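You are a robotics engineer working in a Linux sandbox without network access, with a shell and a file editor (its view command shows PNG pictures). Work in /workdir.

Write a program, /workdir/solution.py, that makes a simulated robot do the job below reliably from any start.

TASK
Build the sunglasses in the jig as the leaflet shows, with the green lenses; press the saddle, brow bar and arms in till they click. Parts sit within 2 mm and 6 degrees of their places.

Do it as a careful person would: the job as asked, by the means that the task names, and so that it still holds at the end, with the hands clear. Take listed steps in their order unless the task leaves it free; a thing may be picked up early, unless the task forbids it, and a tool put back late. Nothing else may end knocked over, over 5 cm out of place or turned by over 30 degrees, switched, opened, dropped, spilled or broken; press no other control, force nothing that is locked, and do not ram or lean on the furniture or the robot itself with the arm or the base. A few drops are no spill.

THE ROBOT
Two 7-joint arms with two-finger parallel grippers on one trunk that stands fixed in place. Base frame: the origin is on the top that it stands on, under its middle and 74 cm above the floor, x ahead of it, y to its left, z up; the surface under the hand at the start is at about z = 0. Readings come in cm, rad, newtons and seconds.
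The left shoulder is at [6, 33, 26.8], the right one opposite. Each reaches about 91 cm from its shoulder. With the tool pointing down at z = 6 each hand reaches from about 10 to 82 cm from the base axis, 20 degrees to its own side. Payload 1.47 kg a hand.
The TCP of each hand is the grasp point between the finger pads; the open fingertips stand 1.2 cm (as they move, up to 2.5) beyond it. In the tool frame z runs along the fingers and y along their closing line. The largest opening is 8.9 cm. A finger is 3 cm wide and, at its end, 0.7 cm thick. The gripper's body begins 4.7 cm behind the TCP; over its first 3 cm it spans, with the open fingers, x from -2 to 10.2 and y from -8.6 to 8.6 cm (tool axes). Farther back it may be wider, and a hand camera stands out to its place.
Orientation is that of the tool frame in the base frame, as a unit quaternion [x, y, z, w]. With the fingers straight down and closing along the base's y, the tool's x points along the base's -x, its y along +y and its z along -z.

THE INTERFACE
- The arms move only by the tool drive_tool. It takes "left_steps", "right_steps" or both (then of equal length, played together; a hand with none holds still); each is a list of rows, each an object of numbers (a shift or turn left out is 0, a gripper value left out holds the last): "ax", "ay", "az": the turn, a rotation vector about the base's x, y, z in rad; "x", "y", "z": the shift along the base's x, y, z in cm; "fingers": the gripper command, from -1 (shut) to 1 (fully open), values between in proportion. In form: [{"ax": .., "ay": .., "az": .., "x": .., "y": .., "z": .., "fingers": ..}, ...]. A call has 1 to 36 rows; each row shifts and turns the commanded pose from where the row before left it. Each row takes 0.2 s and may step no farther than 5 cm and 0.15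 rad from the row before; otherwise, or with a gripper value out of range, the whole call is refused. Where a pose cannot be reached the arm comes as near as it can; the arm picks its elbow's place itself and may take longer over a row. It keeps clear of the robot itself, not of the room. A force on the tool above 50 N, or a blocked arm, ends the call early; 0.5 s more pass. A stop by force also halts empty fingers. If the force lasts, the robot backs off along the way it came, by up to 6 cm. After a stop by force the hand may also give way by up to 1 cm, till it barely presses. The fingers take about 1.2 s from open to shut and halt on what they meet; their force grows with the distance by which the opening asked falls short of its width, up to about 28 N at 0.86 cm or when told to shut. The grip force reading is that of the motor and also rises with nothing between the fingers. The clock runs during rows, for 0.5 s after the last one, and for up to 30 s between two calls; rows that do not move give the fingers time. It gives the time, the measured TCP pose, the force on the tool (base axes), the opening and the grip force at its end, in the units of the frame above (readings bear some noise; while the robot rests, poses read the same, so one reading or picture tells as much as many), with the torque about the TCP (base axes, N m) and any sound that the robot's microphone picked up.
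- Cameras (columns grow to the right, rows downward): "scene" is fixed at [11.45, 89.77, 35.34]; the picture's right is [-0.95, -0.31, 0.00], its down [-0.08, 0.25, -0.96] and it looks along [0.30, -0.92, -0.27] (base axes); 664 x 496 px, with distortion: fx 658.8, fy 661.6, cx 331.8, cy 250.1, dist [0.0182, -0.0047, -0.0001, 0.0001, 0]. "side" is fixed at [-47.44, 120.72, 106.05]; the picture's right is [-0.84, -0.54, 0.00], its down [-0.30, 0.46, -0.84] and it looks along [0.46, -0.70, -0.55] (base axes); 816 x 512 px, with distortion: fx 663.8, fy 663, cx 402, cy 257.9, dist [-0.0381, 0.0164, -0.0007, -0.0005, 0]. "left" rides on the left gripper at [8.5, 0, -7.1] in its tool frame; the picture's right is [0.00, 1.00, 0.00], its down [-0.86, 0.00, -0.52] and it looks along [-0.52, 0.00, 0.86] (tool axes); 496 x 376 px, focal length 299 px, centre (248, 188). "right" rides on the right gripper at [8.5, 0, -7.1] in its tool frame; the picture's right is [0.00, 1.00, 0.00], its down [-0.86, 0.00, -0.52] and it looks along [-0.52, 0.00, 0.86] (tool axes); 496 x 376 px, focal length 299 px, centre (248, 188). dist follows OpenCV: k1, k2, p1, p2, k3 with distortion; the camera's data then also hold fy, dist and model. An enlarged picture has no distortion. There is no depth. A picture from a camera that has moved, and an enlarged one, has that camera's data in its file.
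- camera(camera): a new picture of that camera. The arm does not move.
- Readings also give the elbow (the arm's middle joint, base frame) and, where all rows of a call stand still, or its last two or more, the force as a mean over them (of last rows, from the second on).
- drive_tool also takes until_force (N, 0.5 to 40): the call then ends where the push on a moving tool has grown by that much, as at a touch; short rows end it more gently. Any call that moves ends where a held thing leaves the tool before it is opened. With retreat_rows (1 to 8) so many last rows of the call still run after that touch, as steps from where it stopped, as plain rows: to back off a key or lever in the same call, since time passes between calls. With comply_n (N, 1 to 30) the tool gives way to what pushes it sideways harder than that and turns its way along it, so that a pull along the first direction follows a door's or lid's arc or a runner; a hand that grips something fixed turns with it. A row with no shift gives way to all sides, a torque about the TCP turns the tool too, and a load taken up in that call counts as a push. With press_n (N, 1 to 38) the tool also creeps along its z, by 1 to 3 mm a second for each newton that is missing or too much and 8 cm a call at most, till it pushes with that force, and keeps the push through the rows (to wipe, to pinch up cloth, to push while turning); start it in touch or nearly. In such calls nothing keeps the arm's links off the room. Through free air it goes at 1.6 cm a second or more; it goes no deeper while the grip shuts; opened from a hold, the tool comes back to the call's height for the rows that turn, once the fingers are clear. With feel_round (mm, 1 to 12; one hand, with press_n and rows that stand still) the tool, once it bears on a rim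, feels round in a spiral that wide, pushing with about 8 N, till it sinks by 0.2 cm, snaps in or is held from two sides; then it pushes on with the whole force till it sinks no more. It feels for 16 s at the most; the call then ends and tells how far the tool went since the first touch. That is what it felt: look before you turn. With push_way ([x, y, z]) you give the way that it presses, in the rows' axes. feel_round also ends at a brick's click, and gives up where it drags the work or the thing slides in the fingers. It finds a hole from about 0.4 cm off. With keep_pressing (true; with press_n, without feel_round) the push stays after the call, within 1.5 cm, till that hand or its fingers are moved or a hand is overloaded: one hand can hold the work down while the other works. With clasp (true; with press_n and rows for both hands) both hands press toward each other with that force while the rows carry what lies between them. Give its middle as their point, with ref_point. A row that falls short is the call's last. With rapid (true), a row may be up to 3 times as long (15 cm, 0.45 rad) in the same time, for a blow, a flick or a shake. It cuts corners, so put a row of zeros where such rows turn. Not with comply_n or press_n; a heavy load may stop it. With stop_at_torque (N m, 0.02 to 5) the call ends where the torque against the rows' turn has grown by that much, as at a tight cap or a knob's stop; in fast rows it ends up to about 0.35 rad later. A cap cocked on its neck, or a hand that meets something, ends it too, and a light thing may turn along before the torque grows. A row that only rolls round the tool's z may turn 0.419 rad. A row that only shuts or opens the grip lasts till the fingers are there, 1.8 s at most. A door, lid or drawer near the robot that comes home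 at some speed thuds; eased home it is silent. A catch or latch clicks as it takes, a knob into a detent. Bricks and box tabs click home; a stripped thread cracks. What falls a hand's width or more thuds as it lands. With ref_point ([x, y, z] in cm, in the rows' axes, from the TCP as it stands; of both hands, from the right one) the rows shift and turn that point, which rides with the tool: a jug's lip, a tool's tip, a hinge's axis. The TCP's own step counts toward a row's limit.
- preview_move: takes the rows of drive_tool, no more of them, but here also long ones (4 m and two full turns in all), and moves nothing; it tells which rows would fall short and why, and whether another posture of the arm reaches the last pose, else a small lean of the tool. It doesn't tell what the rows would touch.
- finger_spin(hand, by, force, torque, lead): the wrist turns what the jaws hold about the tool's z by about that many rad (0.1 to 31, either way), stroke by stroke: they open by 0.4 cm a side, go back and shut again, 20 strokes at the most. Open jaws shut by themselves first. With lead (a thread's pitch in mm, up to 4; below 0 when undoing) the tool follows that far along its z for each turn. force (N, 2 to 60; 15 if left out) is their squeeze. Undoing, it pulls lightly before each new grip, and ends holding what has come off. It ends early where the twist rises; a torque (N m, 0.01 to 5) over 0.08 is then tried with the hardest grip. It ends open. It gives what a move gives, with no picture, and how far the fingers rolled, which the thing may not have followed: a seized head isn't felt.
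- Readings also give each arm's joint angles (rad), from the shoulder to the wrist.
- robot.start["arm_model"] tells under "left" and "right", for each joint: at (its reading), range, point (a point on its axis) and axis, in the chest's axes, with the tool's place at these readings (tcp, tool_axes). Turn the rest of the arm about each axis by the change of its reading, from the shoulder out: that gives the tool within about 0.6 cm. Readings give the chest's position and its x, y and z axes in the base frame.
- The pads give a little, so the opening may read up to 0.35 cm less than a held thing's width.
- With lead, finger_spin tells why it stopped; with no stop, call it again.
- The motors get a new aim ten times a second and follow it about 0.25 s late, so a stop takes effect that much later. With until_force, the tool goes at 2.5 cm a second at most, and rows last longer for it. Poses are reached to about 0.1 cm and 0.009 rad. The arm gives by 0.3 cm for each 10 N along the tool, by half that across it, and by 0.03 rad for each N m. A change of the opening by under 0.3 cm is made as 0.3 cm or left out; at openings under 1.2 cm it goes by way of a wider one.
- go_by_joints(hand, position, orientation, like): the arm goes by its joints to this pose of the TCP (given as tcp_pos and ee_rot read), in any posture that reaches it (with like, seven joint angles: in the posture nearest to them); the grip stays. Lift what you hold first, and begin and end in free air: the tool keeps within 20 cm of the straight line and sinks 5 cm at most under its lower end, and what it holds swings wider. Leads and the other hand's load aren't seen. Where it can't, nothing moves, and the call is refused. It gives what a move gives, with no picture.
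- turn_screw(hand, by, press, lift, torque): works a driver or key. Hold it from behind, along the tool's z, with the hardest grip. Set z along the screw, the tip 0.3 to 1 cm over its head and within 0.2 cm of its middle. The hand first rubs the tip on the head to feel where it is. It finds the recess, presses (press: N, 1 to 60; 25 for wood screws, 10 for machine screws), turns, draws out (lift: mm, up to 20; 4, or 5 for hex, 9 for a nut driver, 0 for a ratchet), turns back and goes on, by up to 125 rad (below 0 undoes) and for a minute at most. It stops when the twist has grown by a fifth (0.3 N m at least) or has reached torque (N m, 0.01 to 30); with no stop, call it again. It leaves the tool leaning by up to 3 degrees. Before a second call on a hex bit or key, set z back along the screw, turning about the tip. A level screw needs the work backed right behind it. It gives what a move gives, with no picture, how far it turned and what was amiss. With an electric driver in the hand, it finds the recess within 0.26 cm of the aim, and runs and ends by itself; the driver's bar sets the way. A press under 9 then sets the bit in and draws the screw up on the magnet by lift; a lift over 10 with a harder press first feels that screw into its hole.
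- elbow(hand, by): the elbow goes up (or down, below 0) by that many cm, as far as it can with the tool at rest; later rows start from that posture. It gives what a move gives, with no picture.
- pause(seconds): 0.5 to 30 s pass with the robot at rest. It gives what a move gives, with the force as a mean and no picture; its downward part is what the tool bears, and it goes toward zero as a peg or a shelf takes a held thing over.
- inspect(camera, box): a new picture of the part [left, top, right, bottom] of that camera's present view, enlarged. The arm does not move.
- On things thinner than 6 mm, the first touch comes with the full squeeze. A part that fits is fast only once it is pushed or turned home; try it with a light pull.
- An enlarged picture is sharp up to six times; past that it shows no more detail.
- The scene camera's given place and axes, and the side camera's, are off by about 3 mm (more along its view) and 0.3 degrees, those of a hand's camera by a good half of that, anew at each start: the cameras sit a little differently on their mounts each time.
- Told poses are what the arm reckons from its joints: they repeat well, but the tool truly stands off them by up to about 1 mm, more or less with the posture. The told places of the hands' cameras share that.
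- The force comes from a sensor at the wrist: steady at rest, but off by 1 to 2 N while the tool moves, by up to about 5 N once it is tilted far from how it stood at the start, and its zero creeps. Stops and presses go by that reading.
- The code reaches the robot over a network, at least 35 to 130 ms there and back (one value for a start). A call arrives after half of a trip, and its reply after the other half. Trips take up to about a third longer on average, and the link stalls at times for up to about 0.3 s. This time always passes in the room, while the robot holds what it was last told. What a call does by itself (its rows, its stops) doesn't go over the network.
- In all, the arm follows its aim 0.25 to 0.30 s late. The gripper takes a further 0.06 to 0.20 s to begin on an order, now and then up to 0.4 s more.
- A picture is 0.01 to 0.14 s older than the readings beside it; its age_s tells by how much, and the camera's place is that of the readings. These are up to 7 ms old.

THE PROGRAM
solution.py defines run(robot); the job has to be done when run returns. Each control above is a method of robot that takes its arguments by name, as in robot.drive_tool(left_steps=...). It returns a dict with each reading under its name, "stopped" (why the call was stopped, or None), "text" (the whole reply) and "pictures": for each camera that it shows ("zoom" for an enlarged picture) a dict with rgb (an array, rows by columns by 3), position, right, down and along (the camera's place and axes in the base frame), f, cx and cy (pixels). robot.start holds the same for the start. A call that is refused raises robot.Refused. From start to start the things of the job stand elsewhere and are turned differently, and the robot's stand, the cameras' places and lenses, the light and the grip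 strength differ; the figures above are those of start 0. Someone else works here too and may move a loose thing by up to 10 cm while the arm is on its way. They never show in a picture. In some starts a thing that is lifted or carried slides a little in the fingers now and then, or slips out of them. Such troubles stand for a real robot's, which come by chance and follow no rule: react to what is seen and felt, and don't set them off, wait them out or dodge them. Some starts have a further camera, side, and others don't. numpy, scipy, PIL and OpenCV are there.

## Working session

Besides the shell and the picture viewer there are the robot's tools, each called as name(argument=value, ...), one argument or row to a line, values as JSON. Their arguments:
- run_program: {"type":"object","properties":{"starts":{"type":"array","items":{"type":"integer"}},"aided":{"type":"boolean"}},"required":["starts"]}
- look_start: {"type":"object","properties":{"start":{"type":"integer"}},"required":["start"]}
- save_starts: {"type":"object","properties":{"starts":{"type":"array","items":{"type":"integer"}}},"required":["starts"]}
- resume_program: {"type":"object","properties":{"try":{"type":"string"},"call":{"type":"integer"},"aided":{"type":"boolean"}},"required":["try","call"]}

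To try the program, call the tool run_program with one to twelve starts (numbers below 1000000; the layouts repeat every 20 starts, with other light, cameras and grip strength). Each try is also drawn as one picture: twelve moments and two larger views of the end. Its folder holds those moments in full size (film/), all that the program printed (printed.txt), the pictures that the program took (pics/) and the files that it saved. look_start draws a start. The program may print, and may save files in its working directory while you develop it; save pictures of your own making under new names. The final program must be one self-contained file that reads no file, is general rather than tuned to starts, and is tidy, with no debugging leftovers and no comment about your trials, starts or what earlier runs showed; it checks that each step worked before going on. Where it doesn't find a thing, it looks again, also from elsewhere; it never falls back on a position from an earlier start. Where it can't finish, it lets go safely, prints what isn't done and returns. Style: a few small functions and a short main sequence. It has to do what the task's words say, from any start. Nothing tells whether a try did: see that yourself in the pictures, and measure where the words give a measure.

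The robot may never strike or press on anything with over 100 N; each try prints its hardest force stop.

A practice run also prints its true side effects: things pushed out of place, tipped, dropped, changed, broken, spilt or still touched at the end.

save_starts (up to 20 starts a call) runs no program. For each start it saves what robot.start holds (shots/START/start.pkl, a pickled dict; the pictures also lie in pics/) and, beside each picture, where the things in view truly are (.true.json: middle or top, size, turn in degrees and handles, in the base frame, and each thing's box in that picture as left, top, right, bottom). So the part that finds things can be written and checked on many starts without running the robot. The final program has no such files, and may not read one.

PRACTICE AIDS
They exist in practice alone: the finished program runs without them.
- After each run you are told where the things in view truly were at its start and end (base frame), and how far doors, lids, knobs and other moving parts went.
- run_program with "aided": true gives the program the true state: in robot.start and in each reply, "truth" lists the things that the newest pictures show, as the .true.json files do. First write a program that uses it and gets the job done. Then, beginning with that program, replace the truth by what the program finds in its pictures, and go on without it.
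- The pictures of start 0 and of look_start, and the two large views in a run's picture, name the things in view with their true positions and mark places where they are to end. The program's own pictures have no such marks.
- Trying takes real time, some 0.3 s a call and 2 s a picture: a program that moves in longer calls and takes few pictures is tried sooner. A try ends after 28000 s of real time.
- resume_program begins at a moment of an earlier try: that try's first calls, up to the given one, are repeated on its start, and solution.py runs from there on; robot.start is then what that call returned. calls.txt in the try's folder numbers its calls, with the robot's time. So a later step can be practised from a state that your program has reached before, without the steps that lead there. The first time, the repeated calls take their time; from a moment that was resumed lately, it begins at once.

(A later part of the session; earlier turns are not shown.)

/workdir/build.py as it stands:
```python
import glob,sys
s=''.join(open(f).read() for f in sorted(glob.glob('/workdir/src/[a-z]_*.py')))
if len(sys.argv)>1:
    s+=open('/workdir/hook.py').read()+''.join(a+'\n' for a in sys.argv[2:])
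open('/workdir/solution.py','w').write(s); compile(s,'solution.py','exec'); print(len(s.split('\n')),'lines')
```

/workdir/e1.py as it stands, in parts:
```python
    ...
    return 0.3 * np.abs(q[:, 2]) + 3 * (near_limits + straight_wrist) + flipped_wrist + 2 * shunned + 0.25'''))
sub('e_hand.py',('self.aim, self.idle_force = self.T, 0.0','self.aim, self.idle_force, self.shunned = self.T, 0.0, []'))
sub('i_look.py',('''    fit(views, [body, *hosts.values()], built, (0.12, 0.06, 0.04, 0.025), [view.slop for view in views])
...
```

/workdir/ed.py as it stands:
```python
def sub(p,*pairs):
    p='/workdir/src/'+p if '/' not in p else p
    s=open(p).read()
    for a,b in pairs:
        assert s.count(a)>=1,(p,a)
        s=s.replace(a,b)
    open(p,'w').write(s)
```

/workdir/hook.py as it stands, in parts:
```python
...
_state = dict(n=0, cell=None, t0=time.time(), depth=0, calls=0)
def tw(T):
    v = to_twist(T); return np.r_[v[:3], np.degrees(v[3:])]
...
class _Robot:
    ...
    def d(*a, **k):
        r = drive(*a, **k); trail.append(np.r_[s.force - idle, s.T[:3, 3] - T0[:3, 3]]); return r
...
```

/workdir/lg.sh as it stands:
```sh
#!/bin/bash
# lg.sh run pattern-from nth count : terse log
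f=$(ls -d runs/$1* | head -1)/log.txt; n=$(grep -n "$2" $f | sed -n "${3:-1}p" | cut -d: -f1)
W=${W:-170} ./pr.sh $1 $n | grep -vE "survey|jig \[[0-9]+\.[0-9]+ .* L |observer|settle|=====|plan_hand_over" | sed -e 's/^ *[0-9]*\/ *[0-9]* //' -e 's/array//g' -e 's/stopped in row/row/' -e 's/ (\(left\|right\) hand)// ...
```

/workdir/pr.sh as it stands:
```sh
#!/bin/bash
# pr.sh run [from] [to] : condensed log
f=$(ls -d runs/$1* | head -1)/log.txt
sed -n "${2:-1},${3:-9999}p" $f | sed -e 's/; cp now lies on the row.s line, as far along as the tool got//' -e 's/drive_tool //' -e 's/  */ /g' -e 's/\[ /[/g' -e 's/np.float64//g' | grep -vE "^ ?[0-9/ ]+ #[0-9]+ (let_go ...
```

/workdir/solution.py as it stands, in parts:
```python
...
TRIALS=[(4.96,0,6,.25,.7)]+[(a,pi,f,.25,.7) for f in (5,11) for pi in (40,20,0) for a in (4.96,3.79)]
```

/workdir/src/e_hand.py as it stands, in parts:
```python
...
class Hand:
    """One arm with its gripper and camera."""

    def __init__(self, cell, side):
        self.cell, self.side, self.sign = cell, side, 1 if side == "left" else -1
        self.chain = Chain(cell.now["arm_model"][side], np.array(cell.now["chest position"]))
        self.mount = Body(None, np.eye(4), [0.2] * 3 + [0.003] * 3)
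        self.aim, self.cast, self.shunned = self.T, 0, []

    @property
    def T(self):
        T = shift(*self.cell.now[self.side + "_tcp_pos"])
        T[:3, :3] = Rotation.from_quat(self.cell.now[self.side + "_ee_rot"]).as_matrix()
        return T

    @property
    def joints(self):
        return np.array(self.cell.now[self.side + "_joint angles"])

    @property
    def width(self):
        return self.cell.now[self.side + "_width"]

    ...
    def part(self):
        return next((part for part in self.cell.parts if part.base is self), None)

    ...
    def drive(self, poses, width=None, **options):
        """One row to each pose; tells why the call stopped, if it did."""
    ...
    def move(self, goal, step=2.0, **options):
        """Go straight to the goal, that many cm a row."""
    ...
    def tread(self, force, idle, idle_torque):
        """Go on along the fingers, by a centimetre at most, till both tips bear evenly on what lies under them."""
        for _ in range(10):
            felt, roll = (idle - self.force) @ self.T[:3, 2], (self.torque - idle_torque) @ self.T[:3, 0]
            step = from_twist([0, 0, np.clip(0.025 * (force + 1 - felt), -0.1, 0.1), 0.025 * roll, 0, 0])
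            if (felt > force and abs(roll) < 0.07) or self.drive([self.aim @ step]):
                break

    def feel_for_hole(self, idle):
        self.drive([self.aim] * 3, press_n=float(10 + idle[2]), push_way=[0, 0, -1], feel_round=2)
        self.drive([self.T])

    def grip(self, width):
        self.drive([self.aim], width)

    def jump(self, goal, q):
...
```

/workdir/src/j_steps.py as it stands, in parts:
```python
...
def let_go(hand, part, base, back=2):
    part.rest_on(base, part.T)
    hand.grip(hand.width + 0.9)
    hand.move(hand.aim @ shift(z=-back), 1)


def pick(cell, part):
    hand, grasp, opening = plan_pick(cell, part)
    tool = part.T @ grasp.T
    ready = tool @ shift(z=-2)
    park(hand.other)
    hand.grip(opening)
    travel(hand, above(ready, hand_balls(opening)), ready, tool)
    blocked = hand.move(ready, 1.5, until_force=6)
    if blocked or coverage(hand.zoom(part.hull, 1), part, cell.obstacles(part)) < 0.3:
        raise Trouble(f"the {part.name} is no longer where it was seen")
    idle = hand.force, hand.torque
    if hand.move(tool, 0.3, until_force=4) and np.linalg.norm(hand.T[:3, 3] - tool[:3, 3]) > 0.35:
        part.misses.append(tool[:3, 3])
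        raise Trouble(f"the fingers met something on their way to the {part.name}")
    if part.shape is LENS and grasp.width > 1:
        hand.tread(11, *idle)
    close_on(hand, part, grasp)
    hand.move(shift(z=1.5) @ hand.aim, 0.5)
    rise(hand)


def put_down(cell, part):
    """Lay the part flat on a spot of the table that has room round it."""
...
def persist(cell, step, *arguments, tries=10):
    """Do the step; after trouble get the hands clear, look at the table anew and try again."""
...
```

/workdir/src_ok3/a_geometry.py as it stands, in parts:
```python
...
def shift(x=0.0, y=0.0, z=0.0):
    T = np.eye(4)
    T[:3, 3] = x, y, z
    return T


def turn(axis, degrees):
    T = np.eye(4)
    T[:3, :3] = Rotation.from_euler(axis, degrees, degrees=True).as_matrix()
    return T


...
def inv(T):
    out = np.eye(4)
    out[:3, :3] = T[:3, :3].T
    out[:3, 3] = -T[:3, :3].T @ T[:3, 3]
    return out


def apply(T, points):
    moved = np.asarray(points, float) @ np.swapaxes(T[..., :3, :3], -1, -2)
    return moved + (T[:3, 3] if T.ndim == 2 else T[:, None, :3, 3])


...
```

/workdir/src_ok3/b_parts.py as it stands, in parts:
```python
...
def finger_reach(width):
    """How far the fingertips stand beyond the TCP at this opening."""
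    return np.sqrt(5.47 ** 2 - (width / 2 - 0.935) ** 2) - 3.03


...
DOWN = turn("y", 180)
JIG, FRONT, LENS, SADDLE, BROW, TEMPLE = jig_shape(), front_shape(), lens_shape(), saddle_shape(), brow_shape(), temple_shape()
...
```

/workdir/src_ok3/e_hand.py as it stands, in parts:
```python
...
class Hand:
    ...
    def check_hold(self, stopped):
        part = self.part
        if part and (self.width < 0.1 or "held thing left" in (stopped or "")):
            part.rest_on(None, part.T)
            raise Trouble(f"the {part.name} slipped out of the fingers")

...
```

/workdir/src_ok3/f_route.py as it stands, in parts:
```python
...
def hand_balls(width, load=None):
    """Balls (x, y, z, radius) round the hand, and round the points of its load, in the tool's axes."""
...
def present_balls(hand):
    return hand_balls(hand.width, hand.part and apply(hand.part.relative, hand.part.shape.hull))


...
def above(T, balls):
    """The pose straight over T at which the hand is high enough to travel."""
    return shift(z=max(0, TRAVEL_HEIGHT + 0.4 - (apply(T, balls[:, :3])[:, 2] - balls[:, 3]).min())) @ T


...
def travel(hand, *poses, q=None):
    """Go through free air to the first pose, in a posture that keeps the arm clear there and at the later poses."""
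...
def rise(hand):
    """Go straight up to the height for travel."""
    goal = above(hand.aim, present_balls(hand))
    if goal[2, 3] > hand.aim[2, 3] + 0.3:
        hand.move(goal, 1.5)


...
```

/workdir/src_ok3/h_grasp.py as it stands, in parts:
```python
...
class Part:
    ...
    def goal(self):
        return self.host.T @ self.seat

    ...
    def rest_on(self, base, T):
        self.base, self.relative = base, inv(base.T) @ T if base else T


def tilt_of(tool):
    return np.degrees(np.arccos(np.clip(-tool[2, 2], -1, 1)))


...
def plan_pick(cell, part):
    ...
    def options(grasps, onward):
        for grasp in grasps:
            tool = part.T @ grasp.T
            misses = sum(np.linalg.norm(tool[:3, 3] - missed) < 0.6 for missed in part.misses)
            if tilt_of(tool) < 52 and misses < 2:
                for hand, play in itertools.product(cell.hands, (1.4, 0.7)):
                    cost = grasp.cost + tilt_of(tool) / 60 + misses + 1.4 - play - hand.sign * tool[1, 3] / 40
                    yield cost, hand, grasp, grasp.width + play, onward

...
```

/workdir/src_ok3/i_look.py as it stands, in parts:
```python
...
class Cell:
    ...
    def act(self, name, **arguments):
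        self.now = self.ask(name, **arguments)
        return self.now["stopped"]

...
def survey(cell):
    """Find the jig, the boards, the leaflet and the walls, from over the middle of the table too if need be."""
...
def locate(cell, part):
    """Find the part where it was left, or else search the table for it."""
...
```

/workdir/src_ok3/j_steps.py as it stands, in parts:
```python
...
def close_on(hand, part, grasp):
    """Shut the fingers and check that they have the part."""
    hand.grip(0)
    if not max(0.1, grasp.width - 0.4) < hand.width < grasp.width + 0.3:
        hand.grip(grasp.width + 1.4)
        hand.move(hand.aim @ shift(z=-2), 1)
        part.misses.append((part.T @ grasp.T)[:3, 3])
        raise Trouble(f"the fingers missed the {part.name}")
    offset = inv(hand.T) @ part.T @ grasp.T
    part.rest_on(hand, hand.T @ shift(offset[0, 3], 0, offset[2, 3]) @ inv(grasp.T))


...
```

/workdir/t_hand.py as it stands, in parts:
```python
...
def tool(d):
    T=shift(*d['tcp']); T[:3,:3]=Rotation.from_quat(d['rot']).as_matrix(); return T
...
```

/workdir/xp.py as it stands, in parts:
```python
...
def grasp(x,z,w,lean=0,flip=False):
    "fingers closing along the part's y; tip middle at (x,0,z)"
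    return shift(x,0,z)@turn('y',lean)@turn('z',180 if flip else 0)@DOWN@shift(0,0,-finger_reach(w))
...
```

```bash
cd /workdir && cp src_ok3/e_hand.py src_ok3/j_steps.py src/ && python - <<'EOF'
from ed import sub
sub('e_hand.py',
("""        self.aim, self.cast, self.shunned = self.T, 0, []
""","""        self.aim, self.asked, self.cast, self.shunned = self.T, 0, 0, []
"""),
("""    @property
    def other(self):""","""    @property
    def empty(self):
        return self.width < self.asked + 0.1

    @property
    def other(self):"""),
("""        if part and (self.width < 0.1 or "held thing left" in (stopped or "")):""","""        if part and (self.empty or "held thing left" in (stopped or "")):"""),
("""    def feel_for_hole(self, idle):""","""    def tread(self, goal, force):
        \"\"\"Go to the goal and on, by a centimetre at most, till both fingertips bear on what lies under them.\"\"\"
        roll = np.degrees(np.arctan(-goal[2, 1] / goal[2, 2]))
        over = goal @ turn("x", roll if abs(roll) < 4 else 0) @ shift(z=-0.4)
        self.move(over, 0.5, until_force=4)
        for _ in range(2):
            self.drive([over @ inv(self.T) @ self.aim])
        idle = self.force
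        for _ in range(7):
            lack = force - (self.force - idle)[2]
            if lack < 1 or self.drive([self.aim @ shift(z=min(0.2, 0.025 * lack + 0.03))]):
                break

    def feel_for_hole(self, idle):"""),
("""    def grip(self, width):
""","""    def grip(self, width):
        self.asked = width
"""))
sub('h_grasp.py',
("""def tilt_of(tool):""","""def by_the_rim(part, grasp):
    \"\"\"Whether only the fingertips have a hold, on a lens's thin edge.\"\"\"
    return part.shape is LENS and grasp.width > 1


def tilt_of(tool):"""),
("""itertools.product(cell.hands, (1.4, 0.7)):""","""itertools.product(cell.hands, (0.7,) if by_the_rim(part, grasp) else (1.4, 0.7)):"""))
sub('j_steps.py',
("""    hand.grip(0)
    if not max(0.1, grasp.width - 0.4) < hand.width < grasp.width + 0.3:
""","""    hand.grip(grasp.width - 0.3 if by_the_rim(part, grasp) else 0)
    if hand.empty or not -0.4 < hand.width - grasp.width < 0.3:
"""),
("""    if hand.move(tool, 0.3, until_force=4) and""","""    if by_the_rim(part, grasp):
        hand.tread(tool, 12)
    elif hand.move(tool, 0.3, until_force=4) and"""),
("""    hand.move(shift(z=1.5) @ hand.aim, 0.5)""","""    hand.move(shift(z=1.5) @ hand.aim, 0.3)"""))
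EOF
python - <<'EOF'
s=open('/workdir/x_lens4.txt').read()
s=s[:s.index('_tread=')]+"""_tread=Hand.tread
def _t2(s,g,f):
    n=_state['calls']; i=s.force; _tread(s,g,f); print('   tread',_state['calls']-n,'f',s.force-i,'roll %.2f'%np.degrees(s.T[2,1]),tw(inv(g)@s.T)[:3],s.T[:3,3])
Hand.tread=_t2
"""
s=s.replace("h.width,c.now","h.width,h.asked,c.now")
open('/workdir/x_lens4.txt','w').write(s)
EOF
python build.py dev "$(cat x_lens4.txt)"
```

```text
1922 lines
```

resume_program(
  try="044_start180",
  call=109,
)

```text
start 180: the program ran to its end; ended at 599 s after 311 calls; force stops 1, the hardest at 50 N; side effects: none; picture: runs/052_start180/film.png
truly, at the start (base frame, cm): frame front middle [29.3, 35.3, 3.1], turned -106.0 degrees; green lens middle [24.2, -20.3, 3.4], turned -88.0 degrees; green lens middle [35.8, -20.0, 3.4], turned -88.0 degrees; nose saddle middle [39.6, 21.0, 1.5], turned -125.0 degrees; brow bar middle [36.5, 33.2, 2.9], turned -106.0 degrees; temple arm middle [33.2, -30.3, 3.2], turned -88.0 degrees; temple arm middle [33.4, -36.5, 3.2], turned -88.0 degrees; yellow lens middle [41.6, -19.9, 3.4], turned -88.0 degrees; yellow lens middle [30.0, -20.2, 3.4], turned -88.0 degrees; sunglasses leaflet middle [62.9, 0.5, 13.3], turned -90.0 degrees; right sunglasses parts board middle [33.3, -28.3, 2.1], turned -88.0 degrees; frame jig middle [35.9, 0.5, 2.9], turned -90.0 degrees; left sunglasses parts board middle [36.0, 33.4, 2.1], turned -106.0 degrees
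truly, at the end (base frame, cm): frame front middle [30.4, 0.5, 3.7], turned -90.0 degrees; green lens middle [24.2, -20.4, 3.4], turned -88.0 degrees; green lens middle [42.7, 0.5, 1.5], turned -140.0 degrees; nose saddle middle [39.6, 21.0, 1.5], turned -125.0 degrees; brow bar middle [36.5, 33.2, 2.9], turned -106.0 degrees; temple arm middle [33.1, -30.3, 3.2], turned -88.0 degrees; temple arm middle [33.3, -36.5, 3.2], turned -88.0 degrees; yellow lens middle [30.0, -20.2, 3.4], turned -88.0 degrees; yellow lens middle [41.6, -19.8, 3.4], turned -88.0 degrees; right sunglasses parts board middle [33.2, -28.3, 2.1], turned -88.0 degrees; left sunglasses parts board middle [36.0, 33.4, 2.1], turned -106.0 degrees
   tread 9 f [-3.6 -3.1 12.7] roll 0.11 [ 0.09 -0.05 -0.01] [35.74 -7.03  3.61]
0 4.96 held 4.91 4.66 17.1 right
   tread 8 f [-3.7  3.4 12. ] roll 0.15 [ 0.05 -0.06 -0.1 ] [38.6   3.66  3.79]
1 TROUBLE the green lens slipped out of the fingers
   tread 8 f [-0.7  0.2  1. ] roll 0.10 [ 0.02  0.13 -0.12] [37.38  3.36  3.68]
2 TROUBLE the green lens slipped out of the fingers
   tread 8 f [-4.4  3.2 11.3] roll -0.08 [ 0.02  0.08 -0.06] [38.22  2.91  3.8 ]
3 TROUBLE the fingers missed the green lens
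   tread 10 f [ 0.6  1.8 15.2] roll -0.33 [ 0.05 -0.49 -0.11] [37.54  2.01  3.76]
4 4.96 held 4.89 4.66 17.3 left
   tread 8 f [-4.  -3.6 11.1] roll -0.17 [0.01 0.07 0.01] [39.81 -1.18  3.75]
5 TROUBLE the green lens slipped out of the fingers
   tread 9 f [-3.7 -1.4 15.6] roll 0.05 [ 0.02 -0.26  0.02] [41.34 -0.82  3.6 ]
6 TROUBLE the green lens slipped out of the fingers
   tread 8 f [-3.8 -4.  12. ] roll 0.02 [0.01 0.02 0.  ] [40.15 -1.77  3.76]
7 TROUBLE the green lens slipped out of the fingers
   tread 8 f [ 0.1  0.2 -0.1] roll -0.12 [-0.03  0.16 -0.12] [41.25 -1.43  3.68]
8 TROUBLE the fingers missed the green lens
   tread 9 f [-2.5 -4.8 13. ] roll 0.10 [0.02 0.18 0.06] [40.35 -2.45  3.71]
9 TROUBLE the fingers missed the green lens
   tread 9 f [-1.7 -0.2 11.2] roll 0.06 [ 0.04 -0.24  0.14] [42.18 -1.88  3.48]
10 4.96 held 4.89 4.66 15.7 right
10 TROUBLE the green lens slipped out of the fingers
   tread 9 f [-3.5  2.  12.5] roll 0.00 [-0.01  0.1  -0.1 ] [42.56  1.83  3.79]
11 TROUBLE the fingers missed the green lens
END [1, 0, 0, 0, 0, 0, 0] 420 calls 0 clicks
```

```bash
cd /workdir && W=200 ./lg.sh 052 "locate" 1 200 | grep -vE "blobs|coverage|locate"
```

```text
#115 seen d002_lens [0.0, 0.81] (([35.25, -7.39, 1.48]), 'low 1.34', '')
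#115 right grasp 3 w4.96 open 5.66 tilt 0
#129 width 4.8
#134 >> uf3 row 14: FORCE [38.13 3.17 3.89] [0.4 -0.3 3.3]
#144 seen d004_lens [0.77] (([37.88, 4.08, 1.42]), 'low 1.28', ([0.8 , 0.23, 0.07, 0.6 , -1.43, 0.5 ]))
#144 left grasp 7 w3.79 open 4.49 tilt 1
#157 width 3.72
#158 >> {} row 5: the held thing left the tool; cp is now the measured one [38.53 3.69 4.62] [-0.2 -0.1 0.2]
#169 seen d007_lens [0.0, 0.81] (([37.54, 3.81, 1.43]), 'low 1.29', '')
#169 left grasp 2 w4.96 open 5.66 tilt 1
#181 >> {} row 1: the held thing left the tool; cp is now the measured one [37.38 3.36 3.68] [-1. 0.1 1.3]
#182 width 4.91
#184 >> {} row 4: the held thing left the tool; cp is now the measured one [37.36 3.37 10.73] [-0.1 0.2 0.2]
#194 seen d010_lens [0.0, 0.78] (([37.52, 3.37, 1.48]), 'low 1.33', '')
#194 left grasp 7 w3.79 open 4.49 tilt 1
#218 seen d012_lens [0.84] (([37.41, 2.72, 1.52]), 'low 1.38', ([-0.19, -0.07, 0.62, -0.96, -1.1 , 1.05]))
#218 left grasp 3 w4.96 open 5.66 tilt 1
#233 width 4.89
#237 >> uf3 row 14: FORCE [40.66 -0.71 3.79] [-0.2 0.2 0.3]
#246 seen d014_lens [0.84] (([40.12, -0.44, 1.5 ]), 'low 1.36', ([0.05, 0.07, -0.04, 0.64, -1.11, 0.34]))
#246 right grasp 3 w3.79 open 4.49 tilt 1
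#259 width 3.68
#260 >> {} row 4: the held thing left the tool; cp is now the measured one [39.84 -1.14 4.09] [-0.5 -0.2 2.5]
#271 seen d017_lens [0.0, 0.79] (([40.72, -0.8 , 1.5 ]), 'low 1.35', '')
#271 right grasp 3 w4.96 open 5.66 tilt 1
#285 width 4.89
#286 >> {} row 4: the held thing left the tool; cp is now the measured one [41.25 -1.08 3.95] [-0.2 -0.3 1.6]
#297 seen d020_lens [0.0, 0.83] (([40.45, -1.06, 1.49]), 'low 1.34', '')
#297 right grasp 3 w3.79 open 4.49 tilt 1
#310 width 3.72
#311 >> {} row 5: the held thing left the tool; cp is now the measured one [40.09 -1.85 4.39] [-0.4 -0.7 0. ]
#322 seen d023_lens [0.0, 0.74] (([40.76, -1.38, 1.41]), 'low 1.23', '')
#322 right grasp 2 w4.96 open 5.66 tilt 2
#334 >> {} row 1: the held thing left the tool; cp is now the measured one [41.25 -1.43 3.68] [-0.6 -0.5 -0.1]
#335 >> {} row 1: the held thing left the tool; cp is now the measured one [41.24 -1.44 3.95] [-0.2 -0.4 2. ]
#346 seen d025_lens [0.83] (([40.59, -1.68, 1.5 ]), 'low 1.37', ([0.33, -0.13, -0.01, -1.4 , 0.58, 0.61]))
#346 right grasp 3 w3.79 open 4.49 tilt 1
#360 >> {} row 1: the held thing left the tool; cp is now the measured one [40.62 -2.19 4.02] [-1.1 -0.9 2.5]
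#371 seen d027_lens [0.79] (([41.56, -1.84, 1.5 ]), 'low 1.35', ([-0.33, -0.03, 0.93, -1.26, 0.27, -0.67]))
#371 right grasp 3 w4.96 open 5.66 tilt 1
#385 width 4.89
#388 >> go_by_joints {} stopped: the held thing left the tool; cp is now the measured one [42.02 -2.07 10.74] [-0.5 -0.4 0.1]
#399 seen d030_lens [0.0, 0.69] (([41.87, 1.41, 1.43]), 'low 1.30', '')
#399 left grasp 7 w3.79 open 4.49 tilt 1
#413 >> {} row 1: the force on the tool passed its limit at 50 N (the readings are from after the stop); cp is now the measured one [42.64 1.73 4.07] [-1. -0.1 3.4]
#420 END [1, 0, 0, 0, 0, 0, 0]
```

```bash
cd /workdir && python - <<'EOF'
s=open('x_lens5.txt').read()
s=s.replace("""    if held and p.T[2,3]>1:
        p.rest_on(h,h.T@inv(tool)@p.T); rise(h); put_down(c,p)
""","""    if held and np.linalg.norm(apply(inv(c.jig.T)@p.T,LENS.middle)[:2]-[0,2])>1.5:
        p.rest_on(h,h.T@inv(tool)@p.T); rise(h); m=apply(p.T,LENS.middle); d=apply(c.jig.T,[0,2,1.6])-m; h.move(shift(d[0],d[1],0)@h.aim,1); h.move(shift(z=d[2])@h.aim,.5,until_force=3); let_go(h,p,c.table); rise(h)
""")
s=s.replace("st0=h.drive([shift(z=-min(.2,.025*(touch-f)+.03))@h.aim])","st0=h.drive([shift(*(.02*(h.force-idle)[:2]*(f>2)),-min(.2,.025*(touch-f)+.03))@h.aim])")
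s=s.replace("dz %.2f f %.1f roll","dz %.2f f %s roll").replace("d0[2],f0[2],r0","d0[2],f0.round(),r0")
s=s[:s.index('TRIALS=[')]+"TRIALS=[(4.96,0,12,.25,.7)]+[(a,pi,f,.25,.7) for f in (12,19) for pi in (45,30,15,0) for a in (4.96,3.79)]\n"
open('x_lens6.txt','w').write(s)
EOF
python build.py dev "$(cat x_lens6.txt)"
```

```text
1932 lines
```

resume_program(
  try="044_start180",
  call=109,
)

```text
start 180: the program ran to its end; ended at 196 s after 11 calls; force stops 0; side effects: none; picture: runs/053_start180/film.png
truly, at the start (base frame, cm): frame front middle [29.3, 35.3, 3.1], turned -106.0 degrees; green lens middle [24.2, -20.3, 3.4], turned -88.0 degrees; green lens middle [35.8, -20.0, 3.4], turned -88.0 degrees; nose saddle middle [39.6, 21.0, 1.5], turned -125.0 degrees; brow bar middle [36.5, 33.2, 2.9], turned -106.0 degrees; temple arm middle [33.2, -30.3, 3.2], turned -88.0 degrees; temple arm middle [33.4, -36.5, 3.2], turned -88.0 degrees; yellow lens middle [41.6, -19.9, 3.4], turned -88.0 degrees; yellow lens middle [30.0, -20.2, 3.4], turned -88.0 degrees; sunglasses leaflet middle [62.9, 0.5, 13.3], turned -90.0 degrees; right sunglasses parts board middle [33.3, -28.3, 2.1], turned -88.0 degrees; frame jig middle [35.9, 0.5, 2.9], turned -90.0 degrees; left sunglasses parts board middle [36.0, 33.4, 2.1], turned -106.0 degrees
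truly, at the end (base frame, cm): frame front middle [30.4, 0.5, 3.7], turned -90.0 degrees; green lens middle [24.2, -20.4, 3.4], turned -88.0 degrees; green lens middle [35.2, -7.4, 1.5], turned -59.0 degrees; nose saddle middle [39.6, 21.0, 1.5], turned -125.0 degrees; brow bar middle [36.5, 33.2, 2.9], turned -106.0 degrees; temple arm middle [33.1, -30.3, 3.2], turned -88.0 degrees; temple arm middle [33.3, -36.5, 3.2], turned -88.0 degrees; frame jig middle [35.9, 0.5, 2.9], turned -90.0 degrees; yellow lens middle [41.6, -19.8, 3.4], turned -88.0 degrees; yellow lens middle [30.0, -20.2, 3.4], turned -88.0 degrees; right sunglasses parts board middle [33.2, -28.3, 2.1], turned -88.0 degrees; sunglasses leaflet middle [62.9, 0.5, 13.3], turned -90.0 degrees; left sunglasses parts board middle [36.0, 33.4, 2.1], turned -106.0 degrees
Traceback (most recent call last):
  File "solution.py", line 1862, in run
    return INSTEAD(cell)
  File "solution.py", line 1929, in INSTEAD
    locate(c,p); attempt(c,p,h,*t)
                 ~~~~~~~^^^^^^^^^^
  File "solution.py", line 1912, in attempt
    idle=h.force; t0=h.torque; st0=None
                     ^^^^^^^^
AttributeError: 'Hand' object has no attribute 'torque'
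END [1, 0, 0, 0, 0, 0, 0] 120 calls 0 clicks
```

```bash
cd /workdir && sed -i '1a Hand.torque=property(lambda s: np.array(s.cell.now[s.side+"_wrist_torque"]))' x_lens6.txt && python build.py dev "$(cat x_lens6.txt)"
```

```text
1933 lines
```

resume_program(
  try="044_start180",
  call=109,
)

```text
start 180: the program ran to its end; ended at 242 s after 46 calls; force stops 0; side effects: none; picture: runs/054_start180/film.png
truly, at the start (base frame, cm): frame front middle [29.3, 35.3, 3.1], turned -106.0 degrees; green lens middle [24.2, -20.3, 3.4], turned -88.0 degrees; green lens middle [35.8, -20.0, 3.4], turned -88.0 degrees; nose saddle middle [39.6, 21.0, 1.5], turned -125.0 degrees; brow bar middle [36.5, 33.2, 2.9], turned -106.0 degrees; temple arm middle [33.2, -30.3, 3.2], turned -88.0 degrees; temple arm middle [33.4, -36.5, 3.2], turned -88.0 degrees; yellow lens middle [41.6, -19.9, 3.4], turned -88.0 degrees; yellow lens middle [30.0, -20.2, 3.4], turned -88.0 degrees; sunglasses leaflet middle [62.9, 0.5, 13.3], turned -90.0 degrees; right sunglasses parts board middle [33.3, -28.3, 2.1], turned -88.0 degrees; frame jig middle [35.9, 0.5, 2.9], turned -90.0 degrees; left sunglasses parts board middle [36.0, 33.4, 2.1], turned -106.0 degrees
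truly, at the end (base frame, cm): frame front middle [30.7, 0.5, 3.7], turned -89.0 degrees; green lens middle [24.2, -20.4, 3.4], turned -88.0 degrees; green lens middle [51.3, -13.2, 1.7], turned -42.0 degrees; nose saddle middle [39.6, 21.0, 1.5], turned -125.0 degrees; brow bar middle [36.5, 33.2, 2.9], turned -106.0 degrees; temple arm middle [33.1, -30.3, 3.2], turned -88.0 degrees; temple arm middle [33.3, -36.5, 3.2], turned -88.0 degrees; yellow lens middle [30.0, -20.2, 3.4], turned -88.0 degrees; yellow lens middle [41.6, -19.8, 3.4], turned -88.0 degrees; right sunglasses parts board middle [33.2, -28.3, 2.1], turned -88.0 degrees; frame jig middle [36.2, 0.6, 2.9], turned -89.0 degrees; sunglasses leaflet middle [62.9, 0.5, 13.3], turned -90.0 degrees; left sunglasses parts board middle [36.0, 33.4, 2.1], turned -106.0 degrees
4.96 0 12 0.25 0.7 | dz 0.02 f [-3. -1. 14.] roll 0.09 cop 0.3 w 5.45 | w 4.89 dz 0.17 f 15.8 g 27 1 (right hand): the held thing left the tool; | w 4.68 4.68 g 0 
4.96 45 12 0.25 0.7 | dz -0.03 f [-2. -1. 13.] roll 0.89 cop 3.1 w 5.75 | w 4.91 dz 0.10 f 14.5 g 17 | w 4.91 4.91 g 17 HELD
trouble the green lens slipped out of the fingers
Traceback (most recent call last):
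  File "solution.py", line 1930, in INSTEAD
    locate(c,p); attempt(c,p,h,*t)
                 ~~~~~~~^^^^^^^^^^
  File "solution.py", line 1923, in attempt
    p.rest_on(h,h.T@inv(tool)@p.T); rise(h); m=apply(p.T,LENS.middle); d=apply(c.jig.T,[0,2,1.6])-m; h.move(shift(d[0],d[1],0)@h.aim,1); h.move(shift(z=d[2])@h.aim,.5,until_force=3); let_go(h,p,c.table); rise(h)
                                    ~~~~^^^
  File "solution.py", line 873, in rise
    hand.move(goal, 1.5)
    ~~~~~~~~~^^^^^^^^^^^
  File "solution.py", line 636, in move
    return self.drive(poses, **options)
           ~~~~~~~~~~^^^^^^^^^^^^^^^^^^
  File "solution.py", line 626, in drive
    self.check_hold(stopped)
    ~~~~~~~~~~~~~~~^^^^^^^^^
  File "solution.py", line 612, in check_hold
    raise Trouble(f"the {part.name} slipped out of the fingers")
<run_path>.Trouble: the green lens slipped out of the fingers

During handling of the above exception, another exception occurred:

Traceback (most recent call last):
  File "solution.py", line 1862, in run
    return INSTEAD(cell)
  File "solution.py", line 1931, in INSTEAD
    except Trouble as e: print('trouble',e); survey(c)
                                             ~~~~~~^^^
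  File "solution.py", line 1760, in g
    try: r = f(*a, **k)
             ~^^^^^^^^^
  File "solution.py", line 1364, in survey
    park_both(cell)
    ~~~~~~~~~^^^^^^
  File "solution.py", line 891, in park_both
    park(hand)
    ~~~~^^^^^^
  File "solution.py", line 880, in park
    travel(hand, goal, q=q)
    ~~~~~~^^^^^^^^^^^^^^^^^
  File "solution.py", line 862, in travel
    if follow_a_route(hand, poses[0], q):
       ~~~~~~~~~~~~~~^^^^^^^^^^^^^^^^^^^
  File "solution.py", line 849, in follow_a_route
    hand.jump(goal, q)
    ~~~~~~~~~^^^^^^^^^
  File "solution.py", line 683, in jump
    raise Trouble(f"the {self.side} arm was stopped on its way: {stopped}")
<run_path>.Trouble: the right arm was stopped on its way: stopped (right hand): the held thing left the tool; the commanded pose is now the measured one
END [1, 0, 0, 0, 0, 0, 0] 155 calls 0 clicks
```

```bash
cd /workdir && python - <<'EOF'
s=open('x_lens6.txt').read()
s=s.replace("st=h.drive([h.aim],axis-sq)","h.asked=axis-sq; st=h.drive([h.aim],axis-sq)")
s=s.replace("h.drive([shift(y=2)@h.aim,h.aim,shift(x=2)@h.aim,h.aim]+[h.aim]*12);","h.drive([shift(z=4)@h.aim,h.aim,shift(z=4,x=2)@h.aim,h.aim]+[h.aim]*4); c.act('pause',seconds=12);")
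s=s.replace("except Trouble as e: print('trouble',e); survey(c)","except Trouble as e: print('trouble',e); h.grip(6); persist(c,survey)")
open('x_lens6.txt','w').write(s)
EOF
python build.py dev "$(cat x_lens6.txt)"
```

```text
1933 lines
```

resume_program(
  try="044_start180",
  call=109,
)

```text
start 180: the program ran to its end; ended at 730 s after 301 calls; force stops 2, the hardest at 81 N; side effects: none; picture: runs/055_start180/film.png
truly, at the start (base frame, cm): frame front middle [29.3, 35.3, 3.1], turned -106.0 degrees; green lens middle [24.2, -20.3, 3.4], turned -88.0 degrees; green lens middle [35.8, -20.0, 3.4], turned -88.0 degrees; nose saddle middle [39.6, 21.0, 1.5], turned -125.0 degrees; brow bar middle [36.5, 33.2, 2.9], turned -106.0 degrees; temple arm middle [33.2, -30.3, 3.2], turned -88.0 degrees; temple arm middle [33.4, -36.5, 3.2], turned -88.0 degrees; yellow lens middle [41.6, -19.9, 3.4], turned -88.0 degrees; yellow lens middle [30.0, -20.2, 3.4], turned -88.0 degrees; sunglasses leaflet middle [62.9, 0.5, 13.3], turned -90.0 degrees; right sunglasses parts board middle [33.3, -28.3, 2.1], turned -88.0 degrees; frame jig middle [35.9, 0.5, 2.9], turned -90.0 degrees; left sunglasses parts board middle [36.0, 33.4, 2.1], turned -106.0 degrees
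truly, at the end (base frame, cm): frame front middle [30.6, 0.5, 3.7], turned -89.0 degrees; green lens middle [24.1, -20.5, 3.4], turned -88.0 degrees; green lens middle [37.0, 1.6, 1.5], turned -42.0 degrees; nose saddle middle [39.6, 21.0, 1.5], turned -125.0 degrees; brow bar middle [36.5, 33.2, 2.9], turned -106.0 degrees; temple arm middle [33.1, -30.4, 3.2], turned -88.0 degrees; temple arm middle [33.3, -36.6, 3.2], turned -88.0 degrees; frame jig middle [36.0, 0.6, 2.9], turned -89.0 degrees; yellow lens middle [41.5, -20.0, 3.4], turned -88.0 degrees; yellow lens middle [29.9, -20.3, 3.4], turned -88.0 degrees; sunglasses leaflet middle [62.9, 0.5, 13.3], turned -90.0 degrees; right sunglasses parts board middle [33.1, -28.4, 2.1], turned -88.0 degrees; left sunglasses parts board middle [36.0, 33.4, 2.1], turned -106.0 degrees
4.96 0 12 0.25 0.7 | dz -0.04 f [-3. -3. 11.] roll -0.25 cop 1.9 w 5.75 | w 4.89 dz 0.14 f 16.5 g 17 | w 4.89 4.89 g 16 HELD
trouble the green lens slipped out of the fingers
4.96 45 no room
3.79 45 12 0.25 0.7 | dz -0.63 f [-3. -1. 11.] roll -0.04 cop -0.7 w 4.56 | w 3.51 dz -0.56 f 1.5 g 1 1 (right hand): the held thing left the tool; | w 3.51 3.51 g 0 
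4.96 30 12 0.25 0.7 | dz 0.12 f [-1. -1. 15.] roll 0.05 cop -1.7 w 5.40 | w 4.20 dz 0.27 f 2.1 g 0 1 (right hand): the held thing left the tool; | w 4.76 4.76 g 0 
3.79 30 no room
4.96 15 12 0.25 0.7 | dz 0.00 f [-2. -2. 12.] roll 0.02 cop -2.6 w 5.75 | w 4.84 dz 0.15 f 16.2 g 6 5 (right hand): the held thing left the tool; | w 4.80 4.72 g 0 
3.79 15 no room
4.96 0 12 0.25 0.7 | dz -0.03 f [-2. -1. 12.] roll 0.15 cop -2.2 w 5.75 | w 4.80 dz 0.32 f 0.6 g 0 1 (right hand): the force on the tool passed  | w 4.72 4.72 g 0 
3.79 0 no room
4.96 45 no room
3.79 45 no room
4.96 30 19 0.25 0.7 | dz 0.07 f [-0.  0.  0.] roll -0.04 cop 21.4 w 5.64 | w 4.89 dz 0.19 f 2.9 g 17 1 (right hand): the held thing left the tool; | w 4.89 4.89 g 17 HELD
3.79 30 19 0.25 0.7 | dz 0.11 f [-2. -2. 18.] roll 0.11 cop 1.8 w 4.56 | w 3.77 dz 0.20 f 20.3 g 16 | w 3.77 3.77 g 16 HELD
4.96 15 19 0.25 0.7 | dz 0.11 f [-1. -2.  6.] roll 0.20 cop -0.7 w 5.28 | w 4.80 dz 0.22 f 2.0 g 17 1 (right hand): the held thing left the tool; 1 (right hand): the held thing left the tool; 1 (right hand): the held thing left the tool; | w 4.76 4.72 g 0 
3.79 15 19 0.25 0.7 | dz 0.32 f [-2. -2.  7.] roll 0.37 cop -3.6 w 4.12 | w 3.77 dz 0.34 f 7.1 g 18 1 (right hand): the held thing left the tool; | w 3.77 3.51 g 0 
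4.96 0 19 0.25 0.7 | dz 0.11 f [-2. -4. 18.] roll 0.10 cop 0.8 w 5.36 | w 4.91 dz 0.15 f 19.6 g 18 7 (right hand): the held thing left the tool; | w 4.72 4.72 g 0 
3.79 0 19 0.25 0.7 | dz 0.04 f [-1. -0.  2.] roll 0.11 cop 1.0 w 4.52 | w 3.51 dz 0.35 f -0.2 g 0 1 (right hand): the held thing left the tool; 1 (right hand): the held thing left the tool; | w 3.56 3.56 g 0 
END [1, 0, 0, 0, 0, 0, 0] 410 calls 0 clicks
```

```bash
cd /workdir && python - <<'EOF'
s=open('x_lens6.txt').read()
a=s.index("    if held and np.linalg.norm"); b=s.index("    else:\n        h.move(shift(z=.25)")
s=s[:a]+"""    if held:
        p.rest_on(h,h.T@inv(tool)@p.T); rise(h); T0=h.aim; travel(h,shift(27,0,16)@turn('x',40)@turn('z',90)@DOWN); c.act('pause',seconds=5); print('   travelled',h.width,c.now[h.side+'_grasp_force'])
        T=shift(20+np.random.uniform(-2,2),-3+np.random.uniform(-2,2),tool[2,3]+.2)@turn('z',np.random.uniform(0,360))@shift(*-tool[:3,3])@tool
        travel(h,above(T,present_balls(h)),T); h.move(T,1); let_go(h,p,c.table); rise(h)
"""+s[b:]
s=s.replace("c.act('pause',seconds=12);","")
s=s.replace("    for t in TRIALS:\n","""    locate(c,p); m=apply(p.T,LENS.middle)
    T=shift(m[0],m[1]+4.2,1.5+finger_reach(0))@DOWN
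    h.grip(0); travel(h,above(T,hand_balls(0)),T); h.move(shift(z=.4)@T,1); h.move(shift(z=-.3)@T,.1,until_force=2); print('touch',h.T[2,3]-finger_reach(0),h.force)
    h.move(shift(y=-5.5)@h.aim,.5); print(h.T[:3,3],h.force); rise(h); locate(c,p); print(apply(p.T,LENS.middle),p.T[:3,1])
    if p.T[2,3]>.3 or 1:
        m=apply(p.T,LENS.middle); T=shift(m[0]+4.2,m[1]-.7,.15+finger_reach(0))@turn('z',90)@DOWN
        h.grip(0); travel(h,above(T,hand_balls(0)),T); h.move(T,.5,until_force=3); h.move(shift(-15,0)@h.aim,.5); rise(h); p.rest_on(None,shift(-12)@p.T)
    for t in TRIALS:
""")
s=s[:s.index('TRIALS=[')]+"TRIALS=[(a,pi,f,.25,.7) for f in (12,12,17) for pi in (0,30) for a in (4.96,3.79)]\n"
open('x_lens7.txt','w').write(s)
EOF
python build.py dev "$(cat x_lens7.txt)"
```

```text
1942 lines
```

resume_program(
  try="044_start180",
  call=109,
)

```text
start 180: the program ran to its end; ended at 689 s after 325 calls; force stops 1, the hardest at 50 N; side effects: none; picture: runs/056_start180/film.png
truly, at the start (base frame, cm): frame front middle [29.3, 35.3, 3.1], turned -106.0 degrees; green lens middle [24.2, -20.3, 3.4], turned -88.0 degrees; green lens middle [35.8, -20.0, 3.4], turned -88.0 degrees; nose saddle middle [39.6, 21.0, 1.5], turned -125.0 degrees; brow bar middle [36.5, 33.2, 2.9], turned -106.0 degrees; temple arm middle [33.2, -30.3, 3.2], turned -88.0 degrees; temple arm middle [33.4, -36.5, 3.2], turned -88.0 degrees; yellow lens middle [41.6, -19.9, 3.4], turned -88.0 degrees; yellow lens middle [30.0, -20.2, 3.4], turned -88.0 degrees; sunglasses leaflet middle [62.9, 0.5, 13.3], turned -90.0 degrees; right sunglasses parts board middle [33.3, -28.3, 2.1], turned -88.0 degrees; frame jig middle [35.9, 0.5, 2.9], turned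 -90.0 degrees; left sunglasses parts board middle [36.0, 33.4, 2.1], turned -106.0 degrees
truly, at the end (base frame, cm): frame front middle [30.4, 0.5, 3.7], turned -90.0 degrees; green lens middle [24.2, -20.4, 3.4], turned -88.0 degrees; green lens middle [21.0, -4.1, 0.1], turned -156.0 degrees; nose saddle middle [39.6, 21.0, 1.5], turned -125.0 degrees; brow bar middle [36.5, 33.2, 2.9], turned -106.0 degrees; temple arm middle [33.1, -30.3, 3.2], turned -88.0 degrees; temple arm middle [33.3, -36.5, 3.2], turned -88.0 degrees; frame jig middle [35.9, 0.5, 2.9], turned -90.0 degrees; yellow lens middle [30.0, -20.2, 3.4], turned -88.0 degrees; yellow lens middle [41.6, -19.8, 3.4], turned -88.0 degrees; right sunglasses parts board middle [33.2, -28.3, 2.1], turned -88.0 degrees; left sunglasses parts board middle [36.0, 33.4, 2.1], turned -106.0 degrees; sunglasses leaflet middle [62.9, 0.5, 13.3], turned -90.0 degrees
touch 1.4705032702486958 [-0.1 -0.3  0.9]
[35.29 -8.63  3.99] [0.5 0.8 3.9]
[ 35.23 -12.12   0.71] [-0.02  0.28 -0.96]
4.96 0 no room
3.79 0 12 0.25 0.7 | dz -0.01 f [-2. -2. 14.] roll 0.16 cop 1.6 w 4.61 | w 3.04 dz 0.16 f 4.9 g 0 1 (right hand): the held thing left the tool; | w 3.56 3.56 g 0 
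4.96 30 12 0.25 0.7 | dz 0.02 f [-1. -1. 13.] roll 0.18 cop 0.3 w 5.75 | w 4.91 dz 0.17 f 15.5 g 16 | w 4.91 4.91 g 15 HELD
   travelled 4.91 15.4
3.79 30 12 0.25 0.7 | dz 0.11 f [-1. -3. 12.] roll -0.07 cop -0.6 w 4.56 | w 3.77 dz 0.20 f 11.4 g 17 | w 3.77 3.77 g 17 HELD
   travelled 3.77 16.8
4.96 0 12 0.25 0.7 | dz 0.06 f [-2. -4. 15.] roll 0.01 cop 0.1 w 4.91 | w 4.91 dz 0.07 f 15.4 g 15 | w 4.89 4.89 g 16 HELD
   travelled 4.89 16.5
3.79 0 12 0.25 0.7 | dz 0.05 f [-2. -2. 13.] roll 0.05 cop 0.9 w 4.56 | w 3.77 dz 0.14 f 15.4 g 17 4 (right hand): the force on the tool passed  | w 3.60 3.51 g 0 
4.96 30 12 0.25 0.7 | dz 0.10 f [ 0. -2. 13.] roll -0.11 cop -1.3 w 5.40 | w 4.91 dz 0.21 f 15.7 g 16 | w 4.91 4.91 g 16 HELD
trouble the green lens slipped out of the fingers
3.79 30 12 0.25 0.7 | dz 0.19 f [-2. -2. 12.] roll -0.26 cop -1.4 w 4.52 | w 3.77 dz 0.27 f 12.3 g 18 | w 3.77 3.77 g 15 HELD
trouble the green lens slipped out of the fingers
4.96 0 17 0.25 0.7 | dz -0.08 f [-2. -3. 19.] roll -0.10 cop 2.1 w 5.64 | w 4.89 dz 0.14 f 21.0 g 17 6 (right hand): the held thing left the tool; | w 4.84 4.84 g 0 
3.79 0 17 0.25 0.7 | dz 0.07 f [ 0.  0. -0.] roll -0.09 cop 5.3 w 4.61 | w 3.60 dz 0.27 f 3.2 g 0 1 (right hand): the held thing left the tool; | w 3.60 3.60 g 0 
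4.96 30 17 0.25 0.7 | dz 0.06 f [-1. -2. 16.] roll 0.06 cop -1.0 w 5.80 | w 4.89 dz 0.27 f 20.4 g 27 | w 4.89 4.76 g 0 
3.79 30 17 0.25 0.7 | dz 0.08 f [-1. -5. 17.] roll -0.07 cop -0.8 w 4.61 | w 3.77 dz 0.15 f 18.1 g 16 | w 3.77 3.77 g 17 HELD
   travelled 3.77 16.9
END [1, 0, 0, 0, 0, 0, 0] 433 calls 0 clicks
```

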